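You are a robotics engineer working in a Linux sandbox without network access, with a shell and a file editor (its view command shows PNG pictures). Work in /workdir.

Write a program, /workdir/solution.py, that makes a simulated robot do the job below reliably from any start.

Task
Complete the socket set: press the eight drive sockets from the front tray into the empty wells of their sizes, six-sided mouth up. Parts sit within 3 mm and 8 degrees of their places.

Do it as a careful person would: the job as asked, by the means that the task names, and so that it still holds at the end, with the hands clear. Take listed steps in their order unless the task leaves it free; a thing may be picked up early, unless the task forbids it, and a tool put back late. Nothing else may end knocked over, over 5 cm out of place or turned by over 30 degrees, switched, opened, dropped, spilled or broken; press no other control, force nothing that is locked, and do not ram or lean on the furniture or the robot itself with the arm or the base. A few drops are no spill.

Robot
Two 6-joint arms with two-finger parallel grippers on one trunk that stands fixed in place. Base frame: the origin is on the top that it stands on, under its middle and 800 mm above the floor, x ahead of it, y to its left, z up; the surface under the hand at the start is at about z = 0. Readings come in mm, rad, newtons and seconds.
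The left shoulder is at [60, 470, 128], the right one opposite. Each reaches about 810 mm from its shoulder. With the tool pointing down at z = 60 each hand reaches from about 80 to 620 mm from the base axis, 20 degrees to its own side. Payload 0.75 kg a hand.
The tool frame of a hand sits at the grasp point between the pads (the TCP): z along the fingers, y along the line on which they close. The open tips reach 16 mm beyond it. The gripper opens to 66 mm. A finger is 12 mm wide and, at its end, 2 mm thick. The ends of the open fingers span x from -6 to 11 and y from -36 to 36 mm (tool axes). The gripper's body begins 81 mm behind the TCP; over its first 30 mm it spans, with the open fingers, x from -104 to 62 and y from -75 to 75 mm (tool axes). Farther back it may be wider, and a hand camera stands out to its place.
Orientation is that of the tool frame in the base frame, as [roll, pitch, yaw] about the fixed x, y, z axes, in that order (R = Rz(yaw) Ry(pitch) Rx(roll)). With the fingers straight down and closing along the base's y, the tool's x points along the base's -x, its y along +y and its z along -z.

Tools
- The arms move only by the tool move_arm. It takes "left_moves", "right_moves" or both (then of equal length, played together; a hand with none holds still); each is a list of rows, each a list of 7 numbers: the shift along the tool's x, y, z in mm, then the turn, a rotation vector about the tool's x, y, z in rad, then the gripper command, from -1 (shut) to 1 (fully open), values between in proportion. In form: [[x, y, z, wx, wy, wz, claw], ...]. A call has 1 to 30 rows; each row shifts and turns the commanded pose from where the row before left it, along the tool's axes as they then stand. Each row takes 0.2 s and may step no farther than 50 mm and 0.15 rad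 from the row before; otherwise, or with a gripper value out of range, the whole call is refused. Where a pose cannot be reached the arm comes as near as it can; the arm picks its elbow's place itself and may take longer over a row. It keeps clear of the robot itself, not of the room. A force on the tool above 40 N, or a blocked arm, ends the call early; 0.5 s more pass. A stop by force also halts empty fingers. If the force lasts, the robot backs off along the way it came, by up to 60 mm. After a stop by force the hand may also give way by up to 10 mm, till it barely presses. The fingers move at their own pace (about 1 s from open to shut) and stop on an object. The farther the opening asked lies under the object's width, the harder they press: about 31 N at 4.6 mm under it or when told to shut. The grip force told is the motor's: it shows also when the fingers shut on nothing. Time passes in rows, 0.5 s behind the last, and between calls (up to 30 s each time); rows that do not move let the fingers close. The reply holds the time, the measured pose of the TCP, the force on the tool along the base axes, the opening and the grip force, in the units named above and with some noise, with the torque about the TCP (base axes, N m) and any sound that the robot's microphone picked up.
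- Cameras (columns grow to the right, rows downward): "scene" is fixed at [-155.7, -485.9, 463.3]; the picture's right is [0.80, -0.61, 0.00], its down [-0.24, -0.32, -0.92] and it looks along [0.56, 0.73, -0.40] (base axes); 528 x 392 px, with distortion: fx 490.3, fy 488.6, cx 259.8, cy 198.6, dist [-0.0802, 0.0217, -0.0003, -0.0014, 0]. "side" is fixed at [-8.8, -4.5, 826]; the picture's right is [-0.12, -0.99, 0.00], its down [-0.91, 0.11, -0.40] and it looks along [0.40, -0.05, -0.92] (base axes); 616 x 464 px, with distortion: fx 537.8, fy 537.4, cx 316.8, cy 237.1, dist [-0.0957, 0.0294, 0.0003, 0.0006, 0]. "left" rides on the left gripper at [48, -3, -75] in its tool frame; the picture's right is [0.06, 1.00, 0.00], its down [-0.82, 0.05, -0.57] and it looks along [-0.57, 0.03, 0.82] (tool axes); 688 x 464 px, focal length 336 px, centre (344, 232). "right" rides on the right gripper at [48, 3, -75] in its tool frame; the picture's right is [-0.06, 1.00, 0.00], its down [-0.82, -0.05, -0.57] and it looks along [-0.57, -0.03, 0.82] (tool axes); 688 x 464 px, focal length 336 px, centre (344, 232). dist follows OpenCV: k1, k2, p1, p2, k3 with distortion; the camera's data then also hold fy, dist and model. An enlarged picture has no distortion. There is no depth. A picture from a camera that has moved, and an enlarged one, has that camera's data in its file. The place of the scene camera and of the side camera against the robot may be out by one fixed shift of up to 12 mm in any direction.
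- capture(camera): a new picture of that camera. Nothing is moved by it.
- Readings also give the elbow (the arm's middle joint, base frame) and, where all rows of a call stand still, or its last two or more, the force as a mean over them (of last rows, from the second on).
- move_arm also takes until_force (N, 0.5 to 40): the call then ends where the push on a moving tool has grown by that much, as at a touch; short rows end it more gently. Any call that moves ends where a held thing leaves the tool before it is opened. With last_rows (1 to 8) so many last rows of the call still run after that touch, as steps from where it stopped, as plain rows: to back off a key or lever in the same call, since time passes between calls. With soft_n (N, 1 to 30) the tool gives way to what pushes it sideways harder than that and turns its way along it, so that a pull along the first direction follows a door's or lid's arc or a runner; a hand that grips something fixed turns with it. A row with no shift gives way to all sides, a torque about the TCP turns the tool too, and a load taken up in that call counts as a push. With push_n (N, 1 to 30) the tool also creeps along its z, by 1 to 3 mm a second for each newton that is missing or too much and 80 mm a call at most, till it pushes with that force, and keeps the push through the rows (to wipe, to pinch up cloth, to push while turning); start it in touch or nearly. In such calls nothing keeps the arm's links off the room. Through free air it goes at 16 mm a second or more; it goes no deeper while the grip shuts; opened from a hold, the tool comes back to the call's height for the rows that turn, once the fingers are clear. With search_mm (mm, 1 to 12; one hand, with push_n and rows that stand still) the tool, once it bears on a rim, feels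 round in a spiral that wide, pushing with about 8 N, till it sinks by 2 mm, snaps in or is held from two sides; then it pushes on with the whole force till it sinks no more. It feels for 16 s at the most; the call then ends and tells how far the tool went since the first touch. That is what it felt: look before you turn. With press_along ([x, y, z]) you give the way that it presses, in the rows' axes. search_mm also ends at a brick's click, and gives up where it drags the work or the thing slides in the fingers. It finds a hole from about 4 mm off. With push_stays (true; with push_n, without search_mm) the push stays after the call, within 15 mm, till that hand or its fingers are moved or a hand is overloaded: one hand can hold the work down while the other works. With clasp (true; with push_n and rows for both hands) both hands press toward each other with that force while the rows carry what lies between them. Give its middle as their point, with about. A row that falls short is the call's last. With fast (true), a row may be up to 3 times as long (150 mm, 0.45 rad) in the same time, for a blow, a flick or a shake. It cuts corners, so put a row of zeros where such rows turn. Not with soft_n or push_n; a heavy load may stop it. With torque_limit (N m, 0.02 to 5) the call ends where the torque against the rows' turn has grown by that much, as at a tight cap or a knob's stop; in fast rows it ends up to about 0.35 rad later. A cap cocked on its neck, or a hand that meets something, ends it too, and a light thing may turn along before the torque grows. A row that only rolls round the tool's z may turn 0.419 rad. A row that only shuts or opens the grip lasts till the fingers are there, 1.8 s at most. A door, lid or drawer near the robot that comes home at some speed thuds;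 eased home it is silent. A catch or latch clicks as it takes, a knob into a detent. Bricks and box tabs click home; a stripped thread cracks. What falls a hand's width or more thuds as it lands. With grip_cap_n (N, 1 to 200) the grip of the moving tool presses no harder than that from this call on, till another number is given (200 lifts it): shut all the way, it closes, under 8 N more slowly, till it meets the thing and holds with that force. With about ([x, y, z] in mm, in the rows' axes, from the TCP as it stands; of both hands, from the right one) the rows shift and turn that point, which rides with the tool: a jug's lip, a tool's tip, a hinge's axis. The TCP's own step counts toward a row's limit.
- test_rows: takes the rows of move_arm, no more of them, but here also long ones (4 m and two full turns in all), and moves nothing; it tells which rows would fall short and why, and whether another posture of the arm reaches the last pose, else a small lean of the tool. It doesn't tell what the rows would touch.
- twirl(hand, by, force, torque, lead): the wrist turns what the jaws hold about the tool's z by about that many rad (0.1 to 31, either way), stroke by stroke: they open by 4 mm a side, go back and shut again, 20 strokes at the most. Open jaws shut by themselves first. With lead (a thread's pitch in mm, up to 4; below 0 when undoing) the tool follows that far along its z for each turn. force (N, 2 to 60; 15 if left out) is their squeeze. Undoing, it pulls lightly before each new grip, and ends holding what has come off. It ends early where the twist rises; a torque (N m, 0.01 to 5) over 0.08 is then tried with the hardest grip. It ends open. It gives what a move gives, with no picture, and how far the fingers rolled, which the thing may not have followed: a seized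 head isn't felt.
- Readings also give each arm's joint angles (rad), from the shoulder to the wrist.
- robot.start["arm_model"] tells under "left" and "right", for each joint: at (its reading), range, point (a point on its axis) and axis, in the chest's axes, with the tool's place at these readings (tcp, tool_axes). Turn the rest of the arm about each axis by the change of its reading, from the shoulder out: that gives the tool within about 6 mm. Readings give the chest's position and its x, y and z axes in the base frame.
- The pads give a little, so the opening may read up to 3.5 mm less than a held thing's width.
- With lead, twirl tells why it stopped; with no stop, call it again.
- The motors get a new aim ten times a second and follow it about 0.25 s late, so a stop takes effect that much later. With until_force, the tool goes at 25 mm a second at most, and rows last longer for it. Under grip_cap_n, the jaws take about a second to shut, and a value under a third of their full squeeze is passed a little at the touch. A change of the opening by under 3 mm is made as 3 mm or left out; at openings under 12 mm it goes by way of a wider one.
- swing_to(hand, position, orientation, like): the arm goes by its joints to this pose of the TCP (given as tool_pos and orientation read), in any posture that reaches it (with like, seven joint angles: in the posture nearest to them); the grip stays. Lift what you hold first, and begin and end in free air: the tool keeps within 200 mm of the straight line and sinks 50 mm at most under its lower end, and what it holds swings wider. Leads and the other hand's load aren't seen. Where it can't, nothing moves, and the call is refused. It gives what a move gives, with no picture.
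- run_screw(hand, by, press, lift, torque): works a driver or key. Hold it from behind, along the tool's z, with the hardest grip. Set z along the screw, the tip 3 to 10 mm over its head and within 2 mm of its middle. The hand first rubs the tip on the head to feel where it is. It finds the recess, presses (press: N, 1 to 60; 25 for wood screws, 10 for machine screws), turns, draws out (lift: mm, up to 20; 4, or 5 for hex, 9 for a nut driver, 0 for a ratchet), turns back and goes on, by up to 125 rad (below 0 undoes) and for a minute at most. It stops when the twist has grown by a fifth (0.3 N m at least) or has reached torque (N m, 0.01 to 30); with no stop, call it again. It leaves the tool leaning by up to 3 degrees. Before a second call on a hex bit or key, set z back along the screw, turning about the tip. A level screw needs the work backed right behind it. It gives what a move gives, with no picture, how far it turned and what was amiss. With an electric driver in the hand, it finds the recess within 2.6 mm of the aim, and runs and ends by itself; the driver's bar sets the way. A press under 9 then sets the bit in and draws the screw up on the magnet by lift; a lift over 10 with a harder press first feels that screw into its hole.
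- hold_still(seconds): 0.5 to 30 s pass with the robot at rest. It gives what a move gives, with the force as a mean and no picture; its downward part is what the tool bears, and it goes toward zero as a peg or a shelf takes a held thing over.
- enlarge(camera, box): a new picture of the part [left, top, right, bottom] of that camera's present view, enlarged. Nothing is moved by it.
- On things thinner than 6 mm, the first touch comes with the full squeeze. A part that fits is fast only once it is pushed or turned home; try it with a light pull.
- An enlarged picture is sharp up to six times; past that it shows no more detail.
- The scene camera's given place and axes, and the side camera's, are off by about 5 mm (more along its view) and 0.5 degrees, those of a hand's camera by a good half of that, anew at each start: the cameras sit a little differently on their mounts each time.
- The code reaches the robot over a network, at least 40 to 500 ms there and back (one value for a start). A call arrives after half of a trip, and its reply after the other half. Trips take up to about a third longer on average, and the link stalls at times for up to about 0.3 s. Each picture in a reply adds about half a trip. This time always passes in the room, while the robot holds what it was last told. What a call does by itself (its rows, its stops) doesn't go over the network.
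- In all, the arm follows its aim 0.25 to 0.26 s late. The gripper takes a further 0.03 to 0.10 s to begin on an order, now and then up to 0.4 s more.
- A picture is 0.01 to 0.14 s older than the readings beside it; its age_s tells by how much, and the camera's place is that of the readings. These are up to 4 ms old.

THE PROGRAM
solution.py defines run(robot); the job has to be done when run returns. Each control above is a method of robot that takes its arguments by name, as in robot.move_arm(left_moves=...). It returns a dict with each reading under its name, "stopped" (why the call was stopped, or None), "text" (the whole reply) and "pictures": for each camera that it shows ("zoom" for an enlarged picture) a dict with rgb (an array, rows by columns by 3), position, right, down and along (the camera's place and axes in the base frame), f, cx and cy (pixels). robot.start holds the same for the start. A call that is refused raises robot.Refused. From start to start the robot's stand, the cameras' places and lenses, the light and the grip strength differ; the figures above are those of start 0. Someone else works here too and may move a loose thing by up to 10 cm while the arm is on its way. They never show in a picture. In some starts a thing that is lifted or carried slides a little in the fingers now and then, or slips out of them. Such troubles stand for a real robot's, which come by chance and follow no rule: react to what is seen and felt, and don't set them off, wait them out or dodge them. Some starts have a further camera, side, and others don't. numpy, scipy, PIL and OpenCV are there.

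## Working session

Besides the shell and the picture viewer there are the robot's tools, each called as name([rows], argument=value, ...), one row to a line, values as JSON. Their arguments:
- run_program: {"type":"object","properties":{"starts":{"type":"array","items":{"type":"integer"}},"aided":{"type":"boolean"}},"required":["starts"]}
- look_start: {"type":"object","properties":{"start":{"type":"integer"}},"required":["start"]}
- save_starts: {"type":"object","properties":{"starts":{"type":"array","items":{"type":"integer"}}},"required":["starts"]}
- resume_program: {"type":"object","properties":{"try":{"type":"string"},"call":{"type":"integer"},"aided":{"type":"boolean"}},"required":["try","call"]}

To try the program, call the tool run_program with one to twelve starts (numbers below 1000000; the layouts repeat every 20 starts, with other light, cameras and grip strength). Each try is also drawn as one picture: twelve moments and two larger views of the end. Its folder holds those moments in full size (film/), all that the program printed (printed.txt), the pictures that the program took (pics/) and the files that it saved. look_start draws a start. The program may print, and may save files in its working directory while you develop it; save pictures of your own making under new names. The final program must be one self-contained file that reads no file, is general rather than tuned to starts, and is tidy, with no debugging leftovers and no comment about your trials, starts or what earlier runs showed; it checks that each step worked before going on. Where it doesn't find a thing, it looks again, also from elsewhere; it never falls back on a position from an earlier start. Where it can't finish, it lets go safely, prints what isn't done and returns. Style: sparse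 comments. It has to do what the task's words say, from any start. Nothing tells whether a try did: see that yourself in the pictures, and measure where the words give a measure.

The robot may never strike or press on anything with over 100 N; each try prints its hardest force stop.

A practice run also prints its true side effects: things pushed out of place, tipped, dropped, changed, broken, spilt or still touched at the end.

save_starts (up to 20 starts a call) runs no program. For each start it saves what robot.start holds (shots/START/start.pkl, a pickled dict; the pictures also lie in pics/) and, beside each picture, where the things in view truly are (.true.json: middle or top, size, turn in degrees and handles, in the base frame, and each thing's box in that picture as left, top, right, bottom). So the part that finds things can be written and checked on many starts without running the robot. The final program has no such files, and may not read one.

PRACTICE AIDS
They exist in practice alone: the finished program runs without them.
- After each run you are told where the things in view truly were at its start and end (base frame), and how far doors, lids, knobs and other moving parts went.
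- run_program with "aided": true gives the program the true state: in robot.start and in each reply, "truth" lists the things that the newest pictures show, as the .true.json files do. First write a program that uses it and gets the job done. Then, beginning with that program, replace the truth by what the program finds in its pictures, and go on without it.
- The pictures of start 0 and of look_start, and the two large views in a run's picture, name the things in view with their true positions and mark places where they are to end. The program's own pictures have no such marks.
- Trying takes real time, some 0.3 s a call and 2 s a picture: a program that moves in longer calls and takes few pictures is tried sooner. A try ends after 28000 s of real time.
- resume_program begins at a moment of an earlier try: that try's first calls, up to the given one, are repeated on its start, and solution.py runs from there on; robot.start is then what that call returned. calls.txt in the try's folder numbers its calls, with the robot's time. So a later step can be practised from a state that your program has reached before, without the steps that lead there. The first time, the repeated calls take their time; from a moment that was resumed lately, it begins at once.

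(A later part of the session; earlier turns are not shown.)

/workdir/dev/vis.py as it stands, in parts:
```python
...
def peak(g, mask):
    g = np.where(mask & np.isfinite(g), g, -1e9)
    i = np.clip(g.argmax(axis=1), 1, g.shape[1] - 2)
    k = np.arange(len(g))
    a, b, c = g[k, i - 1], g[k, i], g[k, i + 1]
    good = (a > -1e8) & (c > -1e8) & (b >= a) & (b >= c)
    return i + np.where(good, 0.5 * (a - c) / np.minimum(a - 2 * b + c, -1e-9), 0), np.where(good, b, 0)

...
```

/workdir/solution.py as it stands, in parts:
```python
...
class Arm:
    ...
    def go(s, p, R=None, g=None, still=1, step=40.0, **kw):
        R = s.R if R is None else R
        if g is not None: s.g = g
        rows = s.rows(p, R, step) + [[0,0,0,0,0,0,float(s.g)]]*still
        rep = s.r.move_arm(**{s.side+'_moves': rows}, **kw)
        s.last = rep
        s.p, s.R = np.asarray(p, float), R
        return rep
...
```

```bash
cd /workdir; mkdir -p src; cat > src/a_head.py <<'EOF'
"""Completes a socket set: each loose socket of the tray is pressed into the empty well of its size.

The bright rims of the sockets serve as landmarks. One adjustment over all hand-camera pictures gives
their places and each arm's errors; wells, grasps and the held socket are measured against that map.
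Lengths are in mm, angles in rad.
"""
import cv2
import numpy as np
from scipy import sparse
from scipy.linalg import cho_factor, cho_solve
from scipy.ndimage import gaussian_filter1d, map_coordinates
from scipy.optimize import linear_sum_assignment
from scipy.spatial.transform import Rotation

TOP = 38.0                      # the map's datum: level of the seated sockets' rims
DECK = TOP - 13.0               # level of the wells' mouths
FLOOR = TOP - 30.0              # level of the tray's floor
LENGTHS = (25.0, 27.0, 30.0)    # lengths in which such sockets are made
TIP = 16.0                      # fingertips beyond the TCP
OPEN = 66.0
UP = np.array([0.0, 0.0, 1.0])


class Trouble(Exception):
    pass


# ---------------------------------------------------------------- geometry

def unit(v):
    return v / np.linalg.norm(v, axis=-1, keepdims=True)


def norm(v):
    return float(np.linalg.norm(v))


def turn(w):
    return cv2.Rodrigues(np.asarray(w, float))[0]


def turn_of(R):
    return Rotation.from_matrix(R).as_rotvec()


def turn_onto(a, b):
    w = np.cross(a, b)
    return turn(w * np.arctan2(norm(w), a @ b) / max(norm(w), 1e-12))


def plane_axes(n):
    a = unit(np.cross(n, [0.0, 1.0, 0.0] if abs(n[1]) < 0.9 else [1.0, 0.0, 0.0]))
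    return a, np.cross(n, a)


def at_level(p, z):
    return np.array([p[0], p[1], z], float)


def attitude(yaw=0.0, pitch=0.0, roll=0.0):
    """Fingers down, the camera looking towards yaw; pitch swings the fingers that way, roll to the left of it."""
    return turn([0, 0, yaw]) @ turn([roll, 0, 0]) @ turn([0, -pitch, 0]) @ np.diag([-1.0, 1.0, -1.0])


class Chain:
    def __init__(self, model, chest):
        self.keep = [i for i, a in enumerate(model['axis']) if norm(a) > 0.5]
        self.at = np.array(model['at'])[self.keep]
        self.range = np.array(model['range'])[self.keep]
        self.points = np.array(model['point'])[self.keep] + chest
        self.axes = unit(np.array(model['axis'])[self.keep])
        self.tcp = np.array(model['tcp']) + chest
        self.tool = Rotation.from_matrix(np.array(model['tool_axes']).T).as_matrix()
        self.span = norm(self.points[2] - self.points[1]) + norm(self.points[4] - self.points[2])
        self.wrist = self.tool.T @ (self.points[4] - self.tcp)

    def forward(self, q):
        R, t, points, axes = np.eye(3), np.zeros(3), [], []
        for p, a, d in zip(self.points, self.axes, q - self.at):
            points.append(R @ p + t)
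            axes.append(R @ a)
            S = turn(a * d)
            R, t = R @ S, t + R @ (p - S @ p)
        return R @ self.tcp + t, R @ self.tool, np.array(points), np.array(axes)

    def inverse(self, p, R, q, hold=0.0):
        """Joint angles for a pose, starting from q; hold weighs q as a measurement of its own."""
        first, q = np.array(q, float), np.array(q, float)
        for _ in range(40):
            p0, R0, points, axes = self.forward(q)
            J = np.vstack([np.cross(axes, p0 - points).T, 200 * axes.T])
            e = np.r_[p - p0, 200 * turn_of(R @ R0.T)]
            d = np.linalg.solve(J.T @ J + (4 + hold ** 2) * np.eye(6), J.T @ e + hold ** 2 * (first - q))
            q += d * min(1.0, 0.3 / max(np.abs(d).max(), 1e-9))
            if np.abs(d).max() < 1e-6:
                break
        return q

    def stretch(self, p, R):
        """Share of the full reach that a pose takes."""
        return norm(p + R @ self.wrist - self.points[1]) / self.span


EOF
cat > src/b_vision.py <<'EOF'
# ---------------------------------------------------------------- pictures

class View:
    """A picture with the pose of its camera: place C, and axes R (right, down, along)."""

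    def __init__(self, pic):
        self.rgb = pic['rgb']
        self.gray = self.rgb.astype(np.float32).mean(axis=2)
        self.f, self.c = pic['f'], np.array([pic['cx'], pic['cy']]) - 0.5
        self.C = np.array(pic['position'], float)
        self.R = Rotation.from_matrix(np.column_stack([pic['right'], pic['down'], pic['along']])).as_matrix()

    def project(self, P):
        q = (P - self.C) @ self.R
        return q[..., :2] / np.maximum(q[..., 2:], 1e-3) * self.f + self.c

    def sample(self, P, image=None):
        uv = self.project(P)
        return map_coordinates(self.gray if image is None else image, [uv[..., 1], uv[..., 0]], order=1, cval=np.nan)

    def rays(self, P):
        return unit((P - self.C) @ self.R)

    def on_plane(self, rays, point, normal=UP):
        d = rays @ self.R.T
        return self.C + d * (((point - self.C) @ normal) / (d @ normal))[..., None]

    def flatten(self, z, lo, hi, scale, image=None):
        """Picture of the level plane at z; its rows run along x, its columns along y."""
        n = np.ceil((np.asarray(hi) - lo) * scale).astype(int)
        K = np.array([[self.f, 0, self.c[0]], [0, self.f, self.c[1]], [0, 0, 1]])
        M = np.column_stack([[0, 1 / scale, 0], [1 / scale, 0, 0], at_level(lo, z) - self.C])
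        return cv2.warpPerspective(self.gray if image is None else image, K @ self.R.T @ M, (n[1], n[0]),
                                   flags=cv2.INTER_LINEAR | cv2.WARP_INVERSE_MAP)


def fit_oval(ang, rad, ok):
    A = np.column_stack([np.ones_like(ang), np.cos(ang), np.sin(ang), np.cos(2 * ang), np.sin(2 * ang)])
    w = ok.astype(float)
    for soft in (1.0, 0.5, 0.3, 0.2, 0.15, 0.15):
        c = np.linalg.solve(A.T @ (A * w[:, None]) + np.diag([1e-9, 1e-3, 1e-3, 0.3, 0.3]), A.T @ (w * rad))
        res = rad - A @ c
        w = ok / (1 + (res / soft) ** 2) ** 2
    return c, res


def peaks(g, mask):
    """For each row: the place (to a fraction of a sample) and the height of its highest peak."""
    g = np.where(mask & np.isfinite(g), g, -1e9)
    i = np.clip(g.argmax(axis=1), 1, g.shape[1] - 2)
    k = np.arange(len(g))
    a, b, c = g[k, i - 1], g[k, i], g[k, i + 1]
    good = (a > -1e8) & (c > -1e8) & (b >= a) & (b >= c)
    return i + np.where(good, 0.5 * (a - c) / np.minimum(a - 2 * b + c, -1e-9), 0), np.where(good, b, 0)


class Rim:
    """A socket's bright rim as traced in one picture."""

    def __init__(self, **fields):
        self.__dict__.update(fields)


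def trace_rim(view, centre, radius, normal=UP, reach=1.6, n=48):
    a, b = plane_axes(normal)
    ang = np.arange(n) * 2 * np.pi / n
    dirs = np.cos(ang)[:, None] * a + np.sin(ang)[:, None] * b
    centre = np.array(centre, float)
    px = norm(centre - view.C) / view.f
    step, oval = 0.08, np.zeros(n)
    off = np.arange(-5.0, 3.5, step)
    for window in (reach, 0.9, 0.6):
        r = np.maximum((radius + oval)[:, None] + off, 0)
        profile = view.sample(centre + dirs[:, None] * r[..., None])
        g = gaussian_filter1d(profile, max(0.6 * px, 0.12) / step, axis=1, order=1) / step
        i, fall = peaks(-g, np.abs(off) <= window)
        out = off[0] + i * step
        top = np.nan_to_num(profile[np.arange(n), np.clip(i - 0.8 / step, 0, len(off) - 1).astype(int)])
        ok = (fall > max(15, 0.3 * np.percentile(fall, 80))) & (top > 0.5 * np.percentile(top, 80))
        if ok.sum() < 0.35 * n:
            return None
        outer = radius + oval + out
        c, res = fit_oval(ang, outer, ok)
        origin, centre = centre, centre + c[1] * a + c[2] * b
        radius, oval = c[0], c[3] * np.cos(2 * ang) + c[4] * np.sin(2 * ang)
        if not 4 < radius < 19:
            return None
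    tol = max(0.12, 0.45 * px)
    ok &= np.abs(res) < tol
    j, rise = peaks(g, (off < out[:, None] - 0.7) & (off > out[:, None] - 3.6))
    width = (i - j) * step
    both = ok & (rise > 0.35 * fall)
    if both.sum() < 0.2 * n:
        return None
    wall = np.median(width[both])
    both &= np.abs(width - wall) < 2 * tol
    line = origin + dirs * (outer - np.where(both, width, wall) / 2)[:, None]
    return Rim(centre=centre, outer=radius, mid=radius - wall / 2, wall=wall, cover=ok.mean(), both=both.mean(),
               oval=np.hypot(c[3], c[4]) / radius, bright=np.median(top[ok]), rays=view.rays(line[ok]))


def ring_kernel(r):
    k = int(r + 3)
    y, x = np.mgrid[-k:k + 1, -k:k + 1]
    kernel = np.clip(1.2 - np.abs(np.hypot(x, y) - r), 0, 1).astype(np.float32)
    return kernel / kernel.sum()


def find_rims(view, z, reach=290.0, box=None, scale=1.6):
    """All level rims near height z, within reach of the camera (and inside box)."""
    h, w = view.gray.shape
    grid = np.array([[u, v] for u in np.linspace(0, w, 13) for v in np.linspace(0, h, 13)])
    d = unit(np.column_stack([(grid - view.c) / view.f, np.ones(len(grid))])) @ view.R.T
    P = view.C + d * np.minimum((view.C[2] - z) / np.maximum(-d[:, 2], 1e-3), reach)[:, None]
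    lo, hi = P[:, :2].min(0), P[:, :2].max(0)
    if box is not None:
        lo, hi = np.maximum(lo, box[0]), np.minimum(hi, box[1])
    if (hi - lo).min() < 12:
        return []
    blur = max(0.3, 0.3 * view.f / (view.C[2] - z) / scale)
    flat = view.flatten(z, lo, hi, scale, cv2.GaussianBlur(view.gray, (0, 0), blur))
    ridge = cv2.morphologyEx(flat, cv2.MORPH_TOPHAT, cv2.getStructuringElement(cv2.MORPH_ELLIPSE, (9, 9)))
    ridge = np.clip((ridge - 12) / 45, 0, 1)
    radii = np.arange(4.2, 18.5, 0.6)
    cover = np.array([cv2.filter2D(ridge, -1, ring_kernel(r * scale), borderType=cv2.BORDER_CONSTANT) for r in radii])
    score = cover[:-4] - 0.7 * cover[4:]
    best, which = score.max(0), score.argmax(0)
    ii, jj = np.nonzero((best == cv2.dilate(best, np.ones((7, 7)))) & (best > 0.33))
    found = []
    for k in np.argsort(-best[ii, jj])[:120]:
        i, j = ii[k], jj[k]
        c, r = at_level(lo + np.array([i, j]) / scale, z), radii[which[i, j]] + 0.9
        if norm(c - view.C) > reach or any(norm(c - o.centre) + r < o.outer + 2 for o in found):
            continue
        rim = trace_rim(view, c, r)
        if rim and rim.cover > 0.6 and rim.both > 0.3 and rim.oval < 0.12 and rim.bright > 110 and rim.outer > 4.7:
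            found.append(rim)
    rims = []
    for rim in sorted(found, key=lambda o: -o.outer * o.cover ** 2):
        if all(norm(rim.centre - o.centre) > 0.8 * (o.outer + rim.outer) for o in rims):
            rims.append(rim)
    return rims


# Outline of an open finger in the tool frame, for y > 0: upper edge, end, lower edge.
FINGER_EDGES = [((9.0, 33.0, 16.0), (14.0, 40.0, -5.3)), ((9.0, 33.0, 16.0), (-1.15, 33.0, 16.1)),
                ((-1.15, 33.0, 16.1), (-5.8, 33.0, -11.7))]


def camera_on_fingers(views, place, axes):
    """The camera's true place in the tool frame, from the dark outline of the open fingers."""
    still = views[0]
    image = cv2.GaussianBlur(np.log(np.percentile([v.gray for v in views], 75, axis=0) + 8), (0, 0), 0.7)

    def project(P, c):
        q = (P - c) @ axes
        return q[..., :2] / q[..., 2:] * still.f + still.c

    points, normals = [], []
    for side in (-1, 1):
        inside = project(np.array([4.0, 33.0 * side, 8.0]), place)
        for (a, b), (t0, t1) in zip(np.array(FINGER_EDGES) * [1, side, 1], ((0.15, 0.6), (0.2, 0.8), (0.1, 0.7))):
            u, v = project(np.array([a, b]), place)
            n = unit(np.array([u[1] - v[1], v[0] - u[0]]))
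            points += [a + t * (b - a) for t in np.linspace(t0, t1, 10)]
            normals += [n * np.sign(n @ (u - inside))] * 10
    points, normals = np.array(points), np.array(normals)

    def value(uv):
        return map_coordinates(image, [uv[..., 1], uv[..., 0]], order=1, mode='nearest')

    steps = np.arange(-12, 12.1, 0.75)
    shifts = np.array([[x, y, z] for x in steps for y in steps[6:-6] for z in steps])
    uv = project(points, (place + shifts)[:, None])
    best = place + shifts[np.minimum(value(uv + 3 * normals) - value(uv - 3 * normals), 0.8).sum(1).argmax()]
    off = np.arange(-6, 6.1, 0.25)
    for _ in range(4):
        uv = project(points, best)
        i, rise = peaks(np.gradient(np.exp(value(uv[:, None] + normals[:, None] * off[:, None])), axis=1), True)
        miss = off[0] + 0.25 * i
        J = np.column_stack([((project(points, best + 0.1 * e) - uv) * normals).sum(1) / 0.1 for e in np.eye(3)])
        w = (rise > 0) / (1 + (miss / 1.5) ** 2)
        best = best + np.linalg.solve(J.T @ (J * w[:, None]) + 1e-3 * np.eye(3), J.T @ (w * miss))
    return best if np.median(np.abs(miss)) < 1.0 else None


EOF
cat > src/c_arm.py <<'EOF'
# ---------------------------------------------------------------- arms

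# Spread of an arm's errors: joint zeros, gains, bends and sag; foot shift and tilt; camera shift and turn.
ERROR_SPREAD = np.concatenate([[0.04] * 6, [0.01] * 6, [0.006] * 6, [0.02] * 6,
                               [2.0, 2.0, 5.0], [0.004] * 3, [4.0] * 3, [0.005] * 3])
MID_ANGLES = np.array([0.7, 0.4, 1.3, 0.0, 1.4, 0.7])
SLACK = np.array([0.009, 0.020, 0.016, 0.006, 0.005, 0.008])    # usual width of the joints' friction bands


class Arm:
    """Poses given to an arm are true poses of its fingers, in the map's frame."""

    def __init__(self, robot, side):
        start = robot.start
        self.robot, self.side, self.sign = robot, side, 1 if side == 'left' else -1
        self.chain = Chain(start['arm_model'][side], np.array(start['chest position']))
        view = View(start['pictures'][side])
        self.lens = self.chain.tool.T @ (view.C - self.chain.tcp)
        self.lens_axes = self.chain.tool.T @ view.R
        self.optics = (view.f, view.c, view.gray.shape)
        self.true_lens = None
        self.errors = np.zeros(len(ERROR_SPREAD))
        self.fix = np.zeros(6)
        self.grip = 1.0
        self.read(start)
        self.resync()

    def read(self, reply):
        side = self.side
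        R = Rotation.from_euler('xyz', reply[side + '_orientation']).as_matrix()
        q = np.array(reply[side + '_joint angles'])[self.chain.keep]
        self.q = self.chain.inverse(np.array(reply[side + '_tool_pos']), R, q, hold=200.0)
        self.width, self.squeeze = reply[side + '_grip_width'], reply[side + '_finger_force']
        self.force = np.array(reply[side + '_wrist_force'])
        self.reply = reply

    def resync(self):
        self.aim = self.q.copy()
        self.low, self.high = np.zeros(6), np.zeros(6)

    def camera(self, q, slopes=False):
        """True camera pose at the joint readings q, and its slopes against the arm's errors."""
        e = self.errors
        p, R, points, axes = self.chain.forward(q)
        weights = [((points[1] + points[2]) / 2, 1.0, 2), ((points[2] + points[4]) / 2, 0.8, 4), ((points[4] + p) / 2, 0.8, 6)]
        load = sum(m * (np.cross(c - points, -UP) * axes).sum(1) * (np.arange(6) < n) for c, m, n in weights) / 500
        terms = np.array([np.ones(6), np.sin(q - MID_ANGLES), 2 * (1 - np.cos(q - MID_ANGLES)), load])
        p, R, points, axes = self.chain.forward(q + (terms * e[:24].reshape(4, 6)).sum(0))
        foot, B = self.chain.points[0], turn(e[27:30])
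        C = p + R @ (self.lens + e[30:33])
        pose = foot + B @ (C - foot) + e[24:27], B @ R @ turn(e[33:36]) @ self.lens_axes
        if not slopes:
            return pose
        joint = np.vstack([np.cross(axes, C - points).T, axes.T])
        eye, zero = np.eye(3), np.zeros((3, 3))
        rest = np.block([[eye, np.cross(eye, C - foot).T, R, zero], [zero, eye, zero, R]])
        return (*pose, np.hstack([joint * t for t in terms] + [rest]))

    def mount(self):
        """The camera's place and axes in the frame of the fingers."""
        place = self.lens + self.errors[30:33] if self.true_lens is None else self.true_lens
        return place, turn(self.errors[33:36]) @ self.lens_axes

    def hand_under(self, C, Rc):
        place, axes = self.mount()
        return C - Rc @ axes.T @ place, Rc @ axes.T

    def pose(self, q=None):
        C, Rc = self.camera(self.q if q is None else q)
        return self.hand_under(C + self.fix[:3], turn(self.fix[3:]) @ Rc)

    def angles(self, p, R, q=None):
        q = self.q if q is None else q
        for _ in range(3):
            (p1, R1), (p0, R0, _, _) = self.pose(q), self.chain.forward(q)
            q = self.chain.inverse(p + R @ R1.T @ (p0 - p1), R @ R1.T @ R0, q)
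        return q

    def play(self, aims, rest=0, **options):
        """Sends joint aims, one to a row."""
        rows, before = [], self.q
        p0, R0 = self.chain.forward(self.aim)[:2]
        for q in aims:
            p1, R1 = self.chain.forward(q)[:2]
            w = turn_of(R0.T @ R1)
            n = int(max(norm(p1 - p0) / 48, norm(w) / 0.145)) + 1
            for k in range(n):
                shift = (R0 @ turn(w * k / n)).T @ (p1 - p0) / n
                rows.append([*map(float, shift), *map(float, w / n), self.grip])
            p0, R0 = p1, R1
        rows += [[0.0] * 6 + [self.grip]] * rest
        for k in range(0, len(rows), 30):
            self.read(self.robot.move_arm(**{self.side + '_moves': rows[k:k + 30]}, **options))
            if self.reply['stopped']:
                self.resync()
                return self.reply['stopped']
        if len(aims):
            self.aim = np.array(aims[-1])
        lead, moved = self.aim - self.q, self.q - before
        far = np.abs(moved) > 0.012
        self.high = np.where(far, lead + 0.5 * SLACK * (moved < 0), np.where(moved > 0.0015, lead, np.maximum(self.high, lead)))
        self.low = np.where(far, lead - 0.5 * SLACK * (moved > 0), np.where(moved < -0.0015, lead, np.minimum(self.low, lead)))
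        return None

    def travel(self, *poses, speed=30.0):
        """Straight lines through the poses, easing in and out of each."""
        aims, q = [], self.q
        lead = self.aim - self.q
        p0, R0 = self.pose()
        for p1, R1 in poses:
            w = turn_of(R1 @ R0.T)
            n = int(1.4 * max(norm(p1 - p0) / speed, norm(w) / 0.14)) + 2
            for k in range(1, n + 1):
                t = (1 - np.cos(np.pi * k / n)) / 2
                before, q = q, self.angles(p0 + t * (p1 - p0), turn(w * t) @ R0, q)
                lead = np.clip(lead + np.sign(q - before) * np.minimum(0.5 * SLACK, 3 * np.abs(q - before)), -0.35 * SLACK, 0.35 * SLACK)
                aims.append(q + lead)
            p0, R0 = p1, R1
        stop = self.play(aims, rest=1)
        if stop:
            raise Trouble('a move was stopped: ' + stop)

    def nudge(self, dq):
        """Moves the joints by dq, leading each by the edge of its friction band."""
        goal = np.where(dq == 0, self.aim, self.q + dq + np.where(dq > 0, self.high, self.low))
        n = 2 + int(np.abs(dq).max() / 0.01)
        return self.play([self.aim + (goal - self.aim) * k / n for k in range(1, n + 1)], rest=1)

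    def settle(self, p, R, point=np.zeros(3), tol=0.8, rise=1.0, tilt=0.012, tries=12):
        """Brings a point of the hand to p against the joints' friction. Returns what is left to go."""
        for k in range(tries + 1):
            p0, R0 = self.pose()
            miss, w = p - (p0 + R0 @ point), turn_of(R @ R0.T)
            level = norm(w[:2]) < tilt * (1 + k / 6) and abs(w[2]) < 0.035
            if k == tries or (level and norm(miss[:2]) < tol and abs(miss[2]) < rise):
                return miss
            t, S, points, axes = self.chain.forward(self.q)
            J = np.vstack([np.cross(axes, t + S @ point - points).T, axes.T])
            if level:
                dq = np.r_[np.linalg.solve(J[:3, :3], miss), 0, 0, 0]
                small = np.abs(dq[:3]) * np.linalg.norm(J[:3, :3], axis=0) < 0.4 * np.array([tol, rise, tol])
                if small[1]:
                    dq[[0, 1, 2]] = np.insert(np.linalg.solve(J[:2, [0, 2]], miss[:2]), 1, 0)
                dq[:3][small] = 0
            else:
                dq = np.linalg.solve(J, np.r_[miss, w])
                dq[np.abs(dq) < [0.0006, 0.001, 0.001, 0.003, 0.003, 0.01]] = 0
            stop = self.nudge(0.9 * dq)
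            if stop:
                raise Trouble('a move was stopped: ' + stop)

    def fingers(self, width, **options):
        self.grip = float(np.clip(2 * width / OPEN - 1, -1, 1))
        self.play([], rest=1, **options)

    def picture(self, around=None, zoom=2.0):
        """A picture with the camera pose that the error model expects; enlarged round a map point if given."""
        if around is None:
            view = View(self.robot.capture(camera=self.side)['pictures'][self.side])
        else:
            f, c, (h, w) = self.optics
            C, Rc = self.camera(self.q)
            d = (around - C) @ Rc
            half = np.array([w, h]) / zoom / 2
            middle = np.clip(d[:2] / d[2] * f + c, half, np.array([w, h]) - half)
            box = [int(round(x)) for x in (*(middle - half), *(middle + half))]
            view = View(self.robot.enlarge(camera=self.side, box=box)['pictures']['zoom'])
        R = view.R @ self.lens_axes.T
        view.arm, view.q = self, self.chain.inverse(view.C - R @ self.lens, R, self.q)
        view.C, view.R = self.camera(view.q)
        return view


EOF
cat > src/d_map.py <<'EOF'
# ---------------------------------------------------------------- the map

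VIEW_SPREAD = np.array([0.25] * 3 + [0.002] * 3)    # what the error model leaves unexplained in a camera pose


class Mark:
    """A level socket rim: middle p and mid-line radius; its height is expected at level, give or take spread."""

    def __init__(self, p, mid, level=TOP - 1, spread=2.5):
        self.p, self.mid, self.level, self.spread = np.array(p, float), mid, level, spread
        self.seen = []
        self.present = True

    @property
    def outer(self):
        return self.mid + float(np.median([rim.wall for _, rim in self.seen])) / 2


def rim_misfit(C, R, rays, p, mid, f):
    """Misfits of rays to level circles, in units of their noise, with slopes for the camera and the circle."""
    d = np.einsum('...ij,...j->...i', R, rays)
    t = (p[..., 2] - C[..., 2]) / d[:, 2]
    e = (C + d * t[:, None] - p)[:, :2]
    rho = np.maximum(np.linalg.norm(e, axis=1), 1e-6)
    m = np.column_stack([e, -(e * d[:, :2]).sum(1) / d[:, 2]]) / rho[:, None]
    noise = np.hypot(0.25 * t / f, 0.03) * np.linalg.norm(m, axis=1)
    J = np.column_stack([m, np.cross(d * t[:, None], m), -m, -np.ones(len(m))])
    return (rho - mid) / noise, J / noise[:, None]


class Map:
    def __init__(self, arms):
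        self.arms, self.views, self.marks = arms, [], []

    def add(self, view, pairs):
        if view not in self.views:
            self.views.append(view)
        for mark, rim in pairs:
            mark.seen.append((view, rim))
            if mark not in self.marks:
                self.marks.append(mark)

    def adjust(self, rounds=3):
        """Gauss-Newton over the arms' errors, the camera poses and the marks."""
        views, marks, ne = self.views, self.marks, len(ERROR_SPREAD)
        index = {view: i for i, view in enumerate(views)}
        sights = [(index[view], j, rim.rays[::2]) for j, mark in enumerate(marks) for view, rim in mark.seen]
        if not sights:
            return
        rays = np.vstack([r for _, _, r in sights])
        vi, mi = (np.concatenate([[s[k]] * len(s[2]) for s in sights]) for k in (0, 1))
        v0 = ne * len(self.arms)
        m0 = v0 + 6 * len(views)
        size = m0 + 4 * len(marks)
        columns = np.hstack([v0 + 6 * vi[:, None] + np.arange(6), m0 + 4 * mi[:, None] + np.arange(4)])
        for k in range(rounds):
            r, J = rim_misfit(np.array([v.C for v in views])[vi], np.array([v.R for v in views])[vi], rays,
                              np.array([m.p for m in marks])[mi], np.array([m.mid for m in marks])[mi],
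                              np.array([v.f for v in views])[vi])
            soft = 1.5 * 3.0 ** max(rounds - 3 - k, 0)
            w = 1 / np.sqrt(1 + (r / soft) ** 2)
            J = sparse.csr_matrix(((J * w[:, None]).ravel(), columns.ravel(), np.arange(len(r) + 1) * 10), (len(r), size))
            H, g = (J.T @ J).toarray(), J.T @ (w * r)

            def tie(cols, slopes, misfit):
                H[np.ix_(cols, cols)] += slopes.T @ slopes
                g[cols] += slopes.T @ misfit

            for a, arm in enumerate(self.arms):
                tie(a * ne + np.arange(ne), np.diag(1 / ERROR_SPREAD), arm.errors / ERROR_SPREAD)
                if arm.true_lens is not None:
                    tie(a * ne + np.arange(30, 33), np.eye(3), arm.lens + arm.errors[30:33] - arm.true_lens)
            for i, view in enumerate(views):
                C, R, slopes = view.arm.camera(view.q, slopes=True)
                cols = np.r_[self.arms.index(view.arm) * ne + np.arange(ne), v0 + 6 * i + np.arange(6)]
                tie(cols, np.hstack([-slopes, np.eye(6)]) / VIEW_SPREAD[:, None],
                    np.r_[view.C - C, turn_of(view.R @ R.T)] / VIEW_SPREAD)
            for j, mark in enumerate(marks):
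                tie(m0 + 4 * j + np.arange(4), np.diag([0.01, 0.01, 1 / mark.spread, 0.01]),
                    np.array([0, 0, (mark.p[2] - mark.level) / mark.spread, 0]))
            step = -cho_solve(cho_factor(H), g)
            for arm, d in zip(self.arms, step[:v0].reshape(-1, ne)):
                arm.errors += d
            for view, d in zip(views, step[v0:m0].reshape(-1, 6)):
                view.C, view.R = view.C + d[:3], turn(d[3:]) @ view.R
            for mark, d in zip(marks, step[m0:].reshape(-1, 4)):
                mark.p, mark.mid = mark.p + d[:3], mark.mid + d[3]
        for view in views:
            C, R = view.arm.camera(view.q) if view is views[-1] else (None, None)
            if C is not None:
                view.arm.fix = np.r_[view.C - C, turn_of(view.R @ R.T)]

    def weed(self):
        """Drops the sightings that do not fit. Tells whether there were any."""
        dropped = False
        for mark in self.marks:
            misfit = [np.median(np.abs(rim_misfit(v.C, v.R, rim.rays, mark.p, mark.mid, v.f)[0])) for v, rim in mark.seen]
            if misfit and max(misfit) > 1.6:
                del mark.seen[int(np.argmax(misfit))]
                dropped = True
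        self.marks = [m for m in self.marks if m.seen]
        return dropped

    def explore(self, view, doubt):
        """Takes in a picture whose pose may be out by about doubt: finds its rims and ties them to known marks."""
        rims = find_rims(view, TOP - 1)
        known = [m for m in self.marks if m.present]
        fresh = [Mark(rim.centre, rim.mid) for rim in rims]
        self.add(view, zip(fresh, rims))
        self.adjust(4)
        for new, old in match_marks(fresh, known, doubt):
            old.seen += new.seen
            self.marks.remove(new)
        self.adjust(6)
        while self.weed():
            self.adjust(2)

    def track(self, view):
        """Takes in a picture whose pose is nearly known. Returns the marks that it shows."""
        shown = []
        for _ in range(2):
            pairs = []
            for mark in self.marks:
                uv = view.project(mark.p)
                inside = (uv > -5).all() and (uv < np.array(view.gray.shape[::-1]) + 5).all()
                if mark.present and mark not in shown and inside and norm(mark.p - view.C) < 300:
                    rim = trace_rim(view, mark.p, mark.outer, reach=1.8)
                    if (rim and rim.cover > 0.5 and rim.both > 0.3 and rim.oval < 0.04 and rim.bright > 90
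                            and abs(rim.mid - mark.mid) < 0.25 + 0.02 * mark.mid and norm(rim.centre - mark.p) < 2.5):
                        pairs.append((mark, rim))
            if not pairs:
                break
            self.add(view, pairs)
            shown += [mark for mark, _ in pairs]
            self.adjust(4 if max(norm(rim.centre - mark.p) for mark, rim in pairs) > 0.8 else 2)
        if self.weed():
            self.adjust(2)
        return [m for m in shown if any(v is view for v, _ in m.seen)]


def match_marks(fresh, known, doubt):
    """Pairs of marks that are the same rim, under the likeliest small shift, turn and scaling."""
    if not fresh or not known:
        return []
    a, b = (np.array([m.p[0] + 1j * m.p[1] for m in marks]) for marks in (fresh, known))
    ra, rb = (np.array([m.mid for m in marks]) for marks in (fresh, known))
    alike = np.abs(ra[:, None] - rb) < 0.35 + 0.004 * doubt * rb + 0.02 * rb
    best = (-np.inf, [])
    seeds = [(i, b[j] - a[i]) for i, j in zip(*np.nonzero(alike & (np.abs(a[:, None] - b) < 3 * doubt)))]
    for i, shift in seeds + [(0, 0j)]:
        moved, twist = a + shift, 0j
        for _ in range(3):
            gap = np.abs(moved[:, None] - b)
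            near = np.where(alike, gap, 99.0).argmin(1)
            hit = np.where(alike, gap, 99.0).min(1) < 4.5
            if hit.any():
                x, y = a[hit] - a[hit].mean(), b[near[hit]] - a[hit]
                shift = y.mean()
                twist = (np.conj(x) * (y - shift)).sum() / ((np.abs(x) ** 2).sum() + (250 / doubt) ** 2)
                moved = a + shift + twist * (a - a[hit].mean())
        clash = ~hit & (gap < ra[:, None] + rb).any(1)
        score = 3 * (1 - (np.abs(moved - b[near])[hit] / 6) ** 2).sum() - 2 * clash.sum() - abs(shift / doubt) ** 2
        if score > best[0]:
            best = (score, [(fresh[k], known[near[k]]) for k in np.nonzero(hit)[0]])
    return best[1]


EOF
cat > src/e_case.py <<'EOF'
# ---------------------------------------------------------------- the case

def best_line(points, direction):
    """The line near that direction through most of the points: (point, direction, members)."""
    best = np.zeros(len(points), bool)
    for i, p in enumerate(points):
        for q in points[:i]:
            if norm(q - p) > 60 and abs(unit(q - p) @ direction) > 0.9:
                d = unit(q - p)
                near = np.abs((points - p) @ [-d[1], d[0]]) < 3.5
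                if near.sum() > best.sum():
                    best = near
    if best.sum() < 5:
        return None
    middle = points[best].mean(0)
    d = np.linalg.svd(points[best] - middle)[2][0]
    return middle, d * np.sign(d @ direction), best


class Case:
    """The seated sockets stand in three rows round the tray: left, back and right."""

    def __init__(self, marks):
        marks = [m for m in marks if len(m.seen) >= 2 and abs(m.p[2] - TOP) < 3]
        P = np.array([m.p[:2] for m in marks]).reshape(-1, 2)
        one = best_line(P, np.array([1.0, 0.0]))
        other = one and best_line(P[np.abs(P[:, 1] - one[0][1]) > 150], one[1])
        if not other:
            raise Trouble('the side rows of the case were not found')
        self.ahead = unit(one[1] + other[1])
        self.left = np.array([-self.ahead[1], self.ahead[0]])
        self.sides = sorted([one[0] @ self.left, other[0] @ self.left])
        local = self.local(P)
        between = (local[:, 1] > self.sides[0] + 20) & (local[:, 1] < self.sides[1] - 20)
        rows = P[between & (local[:, 0] > np.median(local[~between, 0]) + 60)]
        back = best_line(rows, self.left)
        if not back:
            raise Trouble('the back row of the case was not found')
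        self.back = back[0] @ self.ahead
        self.seated = sorted((m for m in marks if abs(self.inset(m.p)) < 9), key=lambda m: self.bearing(m.p))
        self.front = min(self.local(m.p)[0] for m in self.seated)

    def local(self, p):
        return np.asarray(p)[..., :2] @ np.column_stack([self.ahead, self.left])

    def place(self, x, y, z):
        return at_level(x * self.ahead + y * self.left, z)

    def inset(self, p):
        """How far a point lies inside the three rows."""
        x, y = self.local(p)
        return min(self.back - x, y - self.sides[0], self.sides[1] - y)

    def bearing(self, p):
        x, y = self.local(p)
        return np.arctan2(y - np.mean(self.sides), x - self.back + 200)

    def gaps(self):
        """Places in the rows that are wide enough for a well: (middle, width, the two neighbours)."""
        found = []
        for a, b in zip(self.seated, self.seated[1:]):
            d = b.p - a.p
            width = norm(d) - a.outer - b.outer
            if 13 < width < 45:
                found.append((at_level(a.p + unit(d) * (a.outer + width / 2), DECK), width, (a, b)))
        return found


EOF
cat > src/f_job.py <<'EOF'
# ---------------------------------------------------------------- the job

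class Job:
    def __init__(self, robot):
        self.robot = robot
        self.arms = [Arm(robot, 'left'), Arm(robot, 'right')]
        self.map = Map(self.arms)
        self.case = None

    def park(self, arm):
        p, R = arm.pose()
        arm.travel((at_level(p, max(p[2], 150)), R), (np.array([290.0, 340.0 * arm.sign, 220.0]), attitude()))

    def survey(self):
        self.park(self.arms[1])
        spots = [(260, 50, 170), (240, 110, 150), (230, 210, 150), (320, 210, 150), (410, 210, 150), (480, 170, 140),
                 (420, 70, 130), (330, 50, 140)]
        for arm in self.arms:
            views = []
            for k, (x, y, z) in enumerate(spots):
                arm.travel((np.array([x, y * arm.sign, z], float), attitude()))
                views.append(arm.picture())
                self.map.explore(views[-1], doubt=(14, 8, 6)[k] if k < 3 else 4)
            arm.true_lens = camera_on_fingers(views, arm.lens, arm.lens_axes)
            self.park(arm)
        self.case = Case(self.map.marks)
        for mark in self.case.seated:
            mark.level, mark.spread = TOP, 0.05
        self.map.adjust(4)

EOF
cat > dev/hook.py <<'EOF'

# ---- development harness
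import pickle, time, traceback
class Rec:
    def __init__(s, robot):
        s._r, s.start, s.Refused, s.log = robot, robot.start, robot.Refused, []
    def __getattr__(s, name):
        f = getattr(s._r, name)
        def call(**kw):
            rep = f(**kw); s.log.append((name, kw, rep)); return rep
        return call
    def save(s):
        pickle.dump((s.start, s.log), open('log.pkl', 'wb'))
EOF
cat > dev/exp1.py <<'EOF'
def run(robot):
    robot = Rec(robot)
    try:
        job = Job(robot); job.survey()
        print([ (a.true_lens, a.errors[30:33]) for a in job.arms], len(job.case.seated), len(job.map.marks))
        gaps = job.case.gaps()
        for arm in job.arms:
            for g, width, nb in gaps:
                if (g[1] > np.mean(job.case.sides)) != (arm.sign > 0): continue
                for yaw, back in ((0.0, 15.0), (-1.2 * arm.sign, 15.0)):
                    for lean in np.arange(0, 0.6, 0.05):
                        d = unit((g - arm.chain.points[1])[:2])
                        R = turn(np.array([d[1], -d[0], 0]) * lean) @ attitude(yaw)
                        p = g + R @ np.array([-back, 0, -70.0])
                        if arm.chain.stretch(p, R) < 0.965: break
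                    arm.travel((p, R))
                    v = arm.picture(); s1 = job.map.track(v)
                    v = arm.picture(g + 5 * UP, 3.0); s2 = job.map.track(v)
                    print(arm.side, g.round(1), round(width, 1), round(lean, 2), len(s1), len(s2), arm.fix[:3].round(2), np.degrees(arm.fix[3:]).round(2))
            job.park(arm)
    finally:
        robot.save()
EOF
cat > dev/mk.sh <<'EOF'
cat src/*.py dev/hook.py $1 > solution.py
EOF
sh dev/mk.sh dev/exp1.py; python3 -m py_compile solution.py
```

```text
(no output)
```

run_program(starts=[0], aided=true)

```text
start 0: the program crashed; ended at 102 s after 35 calls; force stops 0; side effects: none; picture: runs/008_start0/film.png
truly, at the start (base frame, mm): three-eighths drive socket middle [311.0, 108.0, 23.0], turned -90.0 degrees; three-eighths drive socket middle [310.0, -64.0, 23.0], turned -90.0 degrees; three-eighths drive socket middle [310.0, 22.0, 23.0], turned 83.0 degrees; three-eighths drive socket middle [329.0, 151.0, 21.0], turned 83.0 degrees; three-eighths drive socket middle [310.0, -150.0, 21.0], turned 78.0 degrees; three-eighths drive socket middle [328.0, -21.0, 21.0], turned 87.0 degrees; quarter drive socket middle [329.0, 65.0, 20.0], turned 80.0 degrees; quarter drive socket middle [320.0, -116.0, 20.0], turned -9.0 degrees; small ratchet reversing lever middle [401.0, 144.0, 36.0], turned to -24.0 degrees (shut -24.0, open 24.0); small ratchet release button middle [402.0, 163.0, 36.0], slid to -0.0 (shut 0.0, open 2.0); small ratchet middle [402.0, 102.0, 30.0], turned -90.0 degrees; quarter drive socket middle [342.0, -218.0, 26.0], turned 153.0 degrees; quarter drive socket middle [309.0, -218.0, 26.0], turned -12.0 degrees; quarter drive socket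 middle [294.0, -218.0, 26.0], turned 159.0 degrees; quarter drive socket middle [360.0, -218.0, 26.0], turned 87.0 degrees; quarter drive socket middle [324.0, 220.0, 26.0], turned 90.0 degrees
truly, at the end (base frame, mm): three-eighths drive socket middle [311.0, 108.0, 23.0], turned -90.0 degrees; three-eighths drive socket middle [310.0, -64.0, 23.0], turned -90.0 degrees; three-eighths drive socket middle [310.0, 22.0, 23.0], turned 83.0 degrees; three-eighths drive socket middle [329.0, 151.0, 21.0], turned 83.0 degrees; three-eighths drive socket middle [310.0, -150.0, 21.0], turned 78.0 degrees; three-eighths drive socket middle [328.0, -21.0, 21.0], turned 87.0 degrees; quarter drive socket middle [329.0, 65.0, 20.0], turned 80.0 degrees; quarter drive socket middle [320.0, -116.0, 20.0], turned -9.0 degrees; flange nut middle [310.0, 282.0, 23.0], turned -90.0 degrees; wide stud washer middle [310.0, 282.0, 19.0], turned -90.0 degrees; quarter drive socket middle [264.0, 220.0, 26.0], turned 98.0 degrees; quarter drive socket middle [292.0, 220.0, 26.0], turned 36.0 degrees; quarter drive socket middle [307.0, 220.0, 26.0], turned -105.0 degrees; quarter drive socket middle [324.0, 220.0, 26.0], turned 90.0 degrees; quarter drive socket middle [341.0, 220.0, 26.0], turned 88.0 degrees; quarter drive socket middle [360.0, 220.0, 26.0], turned 89.0 degrees
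truly, parts that move: small ratchet reversing lever turns from -24 (shut) to 24 (open) degrees: -24 at the start, -24 to -24 on the way, -24 at the end; small ratchet release button slides from 0 (shut) to 2 (open) mm: -0 at the start, -0 to -0 on the way, -0 at the end
Traceback (most recent call last):
  File "solution.py", line 744, in run
    job = Job(robot); job.survey()
                      ~~~~~~~~~~^^
  File "solution.py", line 723, in survey
    self.case = Case(self.map.marks)
                ~~~~^^^^^^^^^^^^^^^^
  File "solution.py", line 658, in __init__
    raise Trouble('the side rows of the case were not found')
<run_path>.Trouble: the side rows of the case were not found
```

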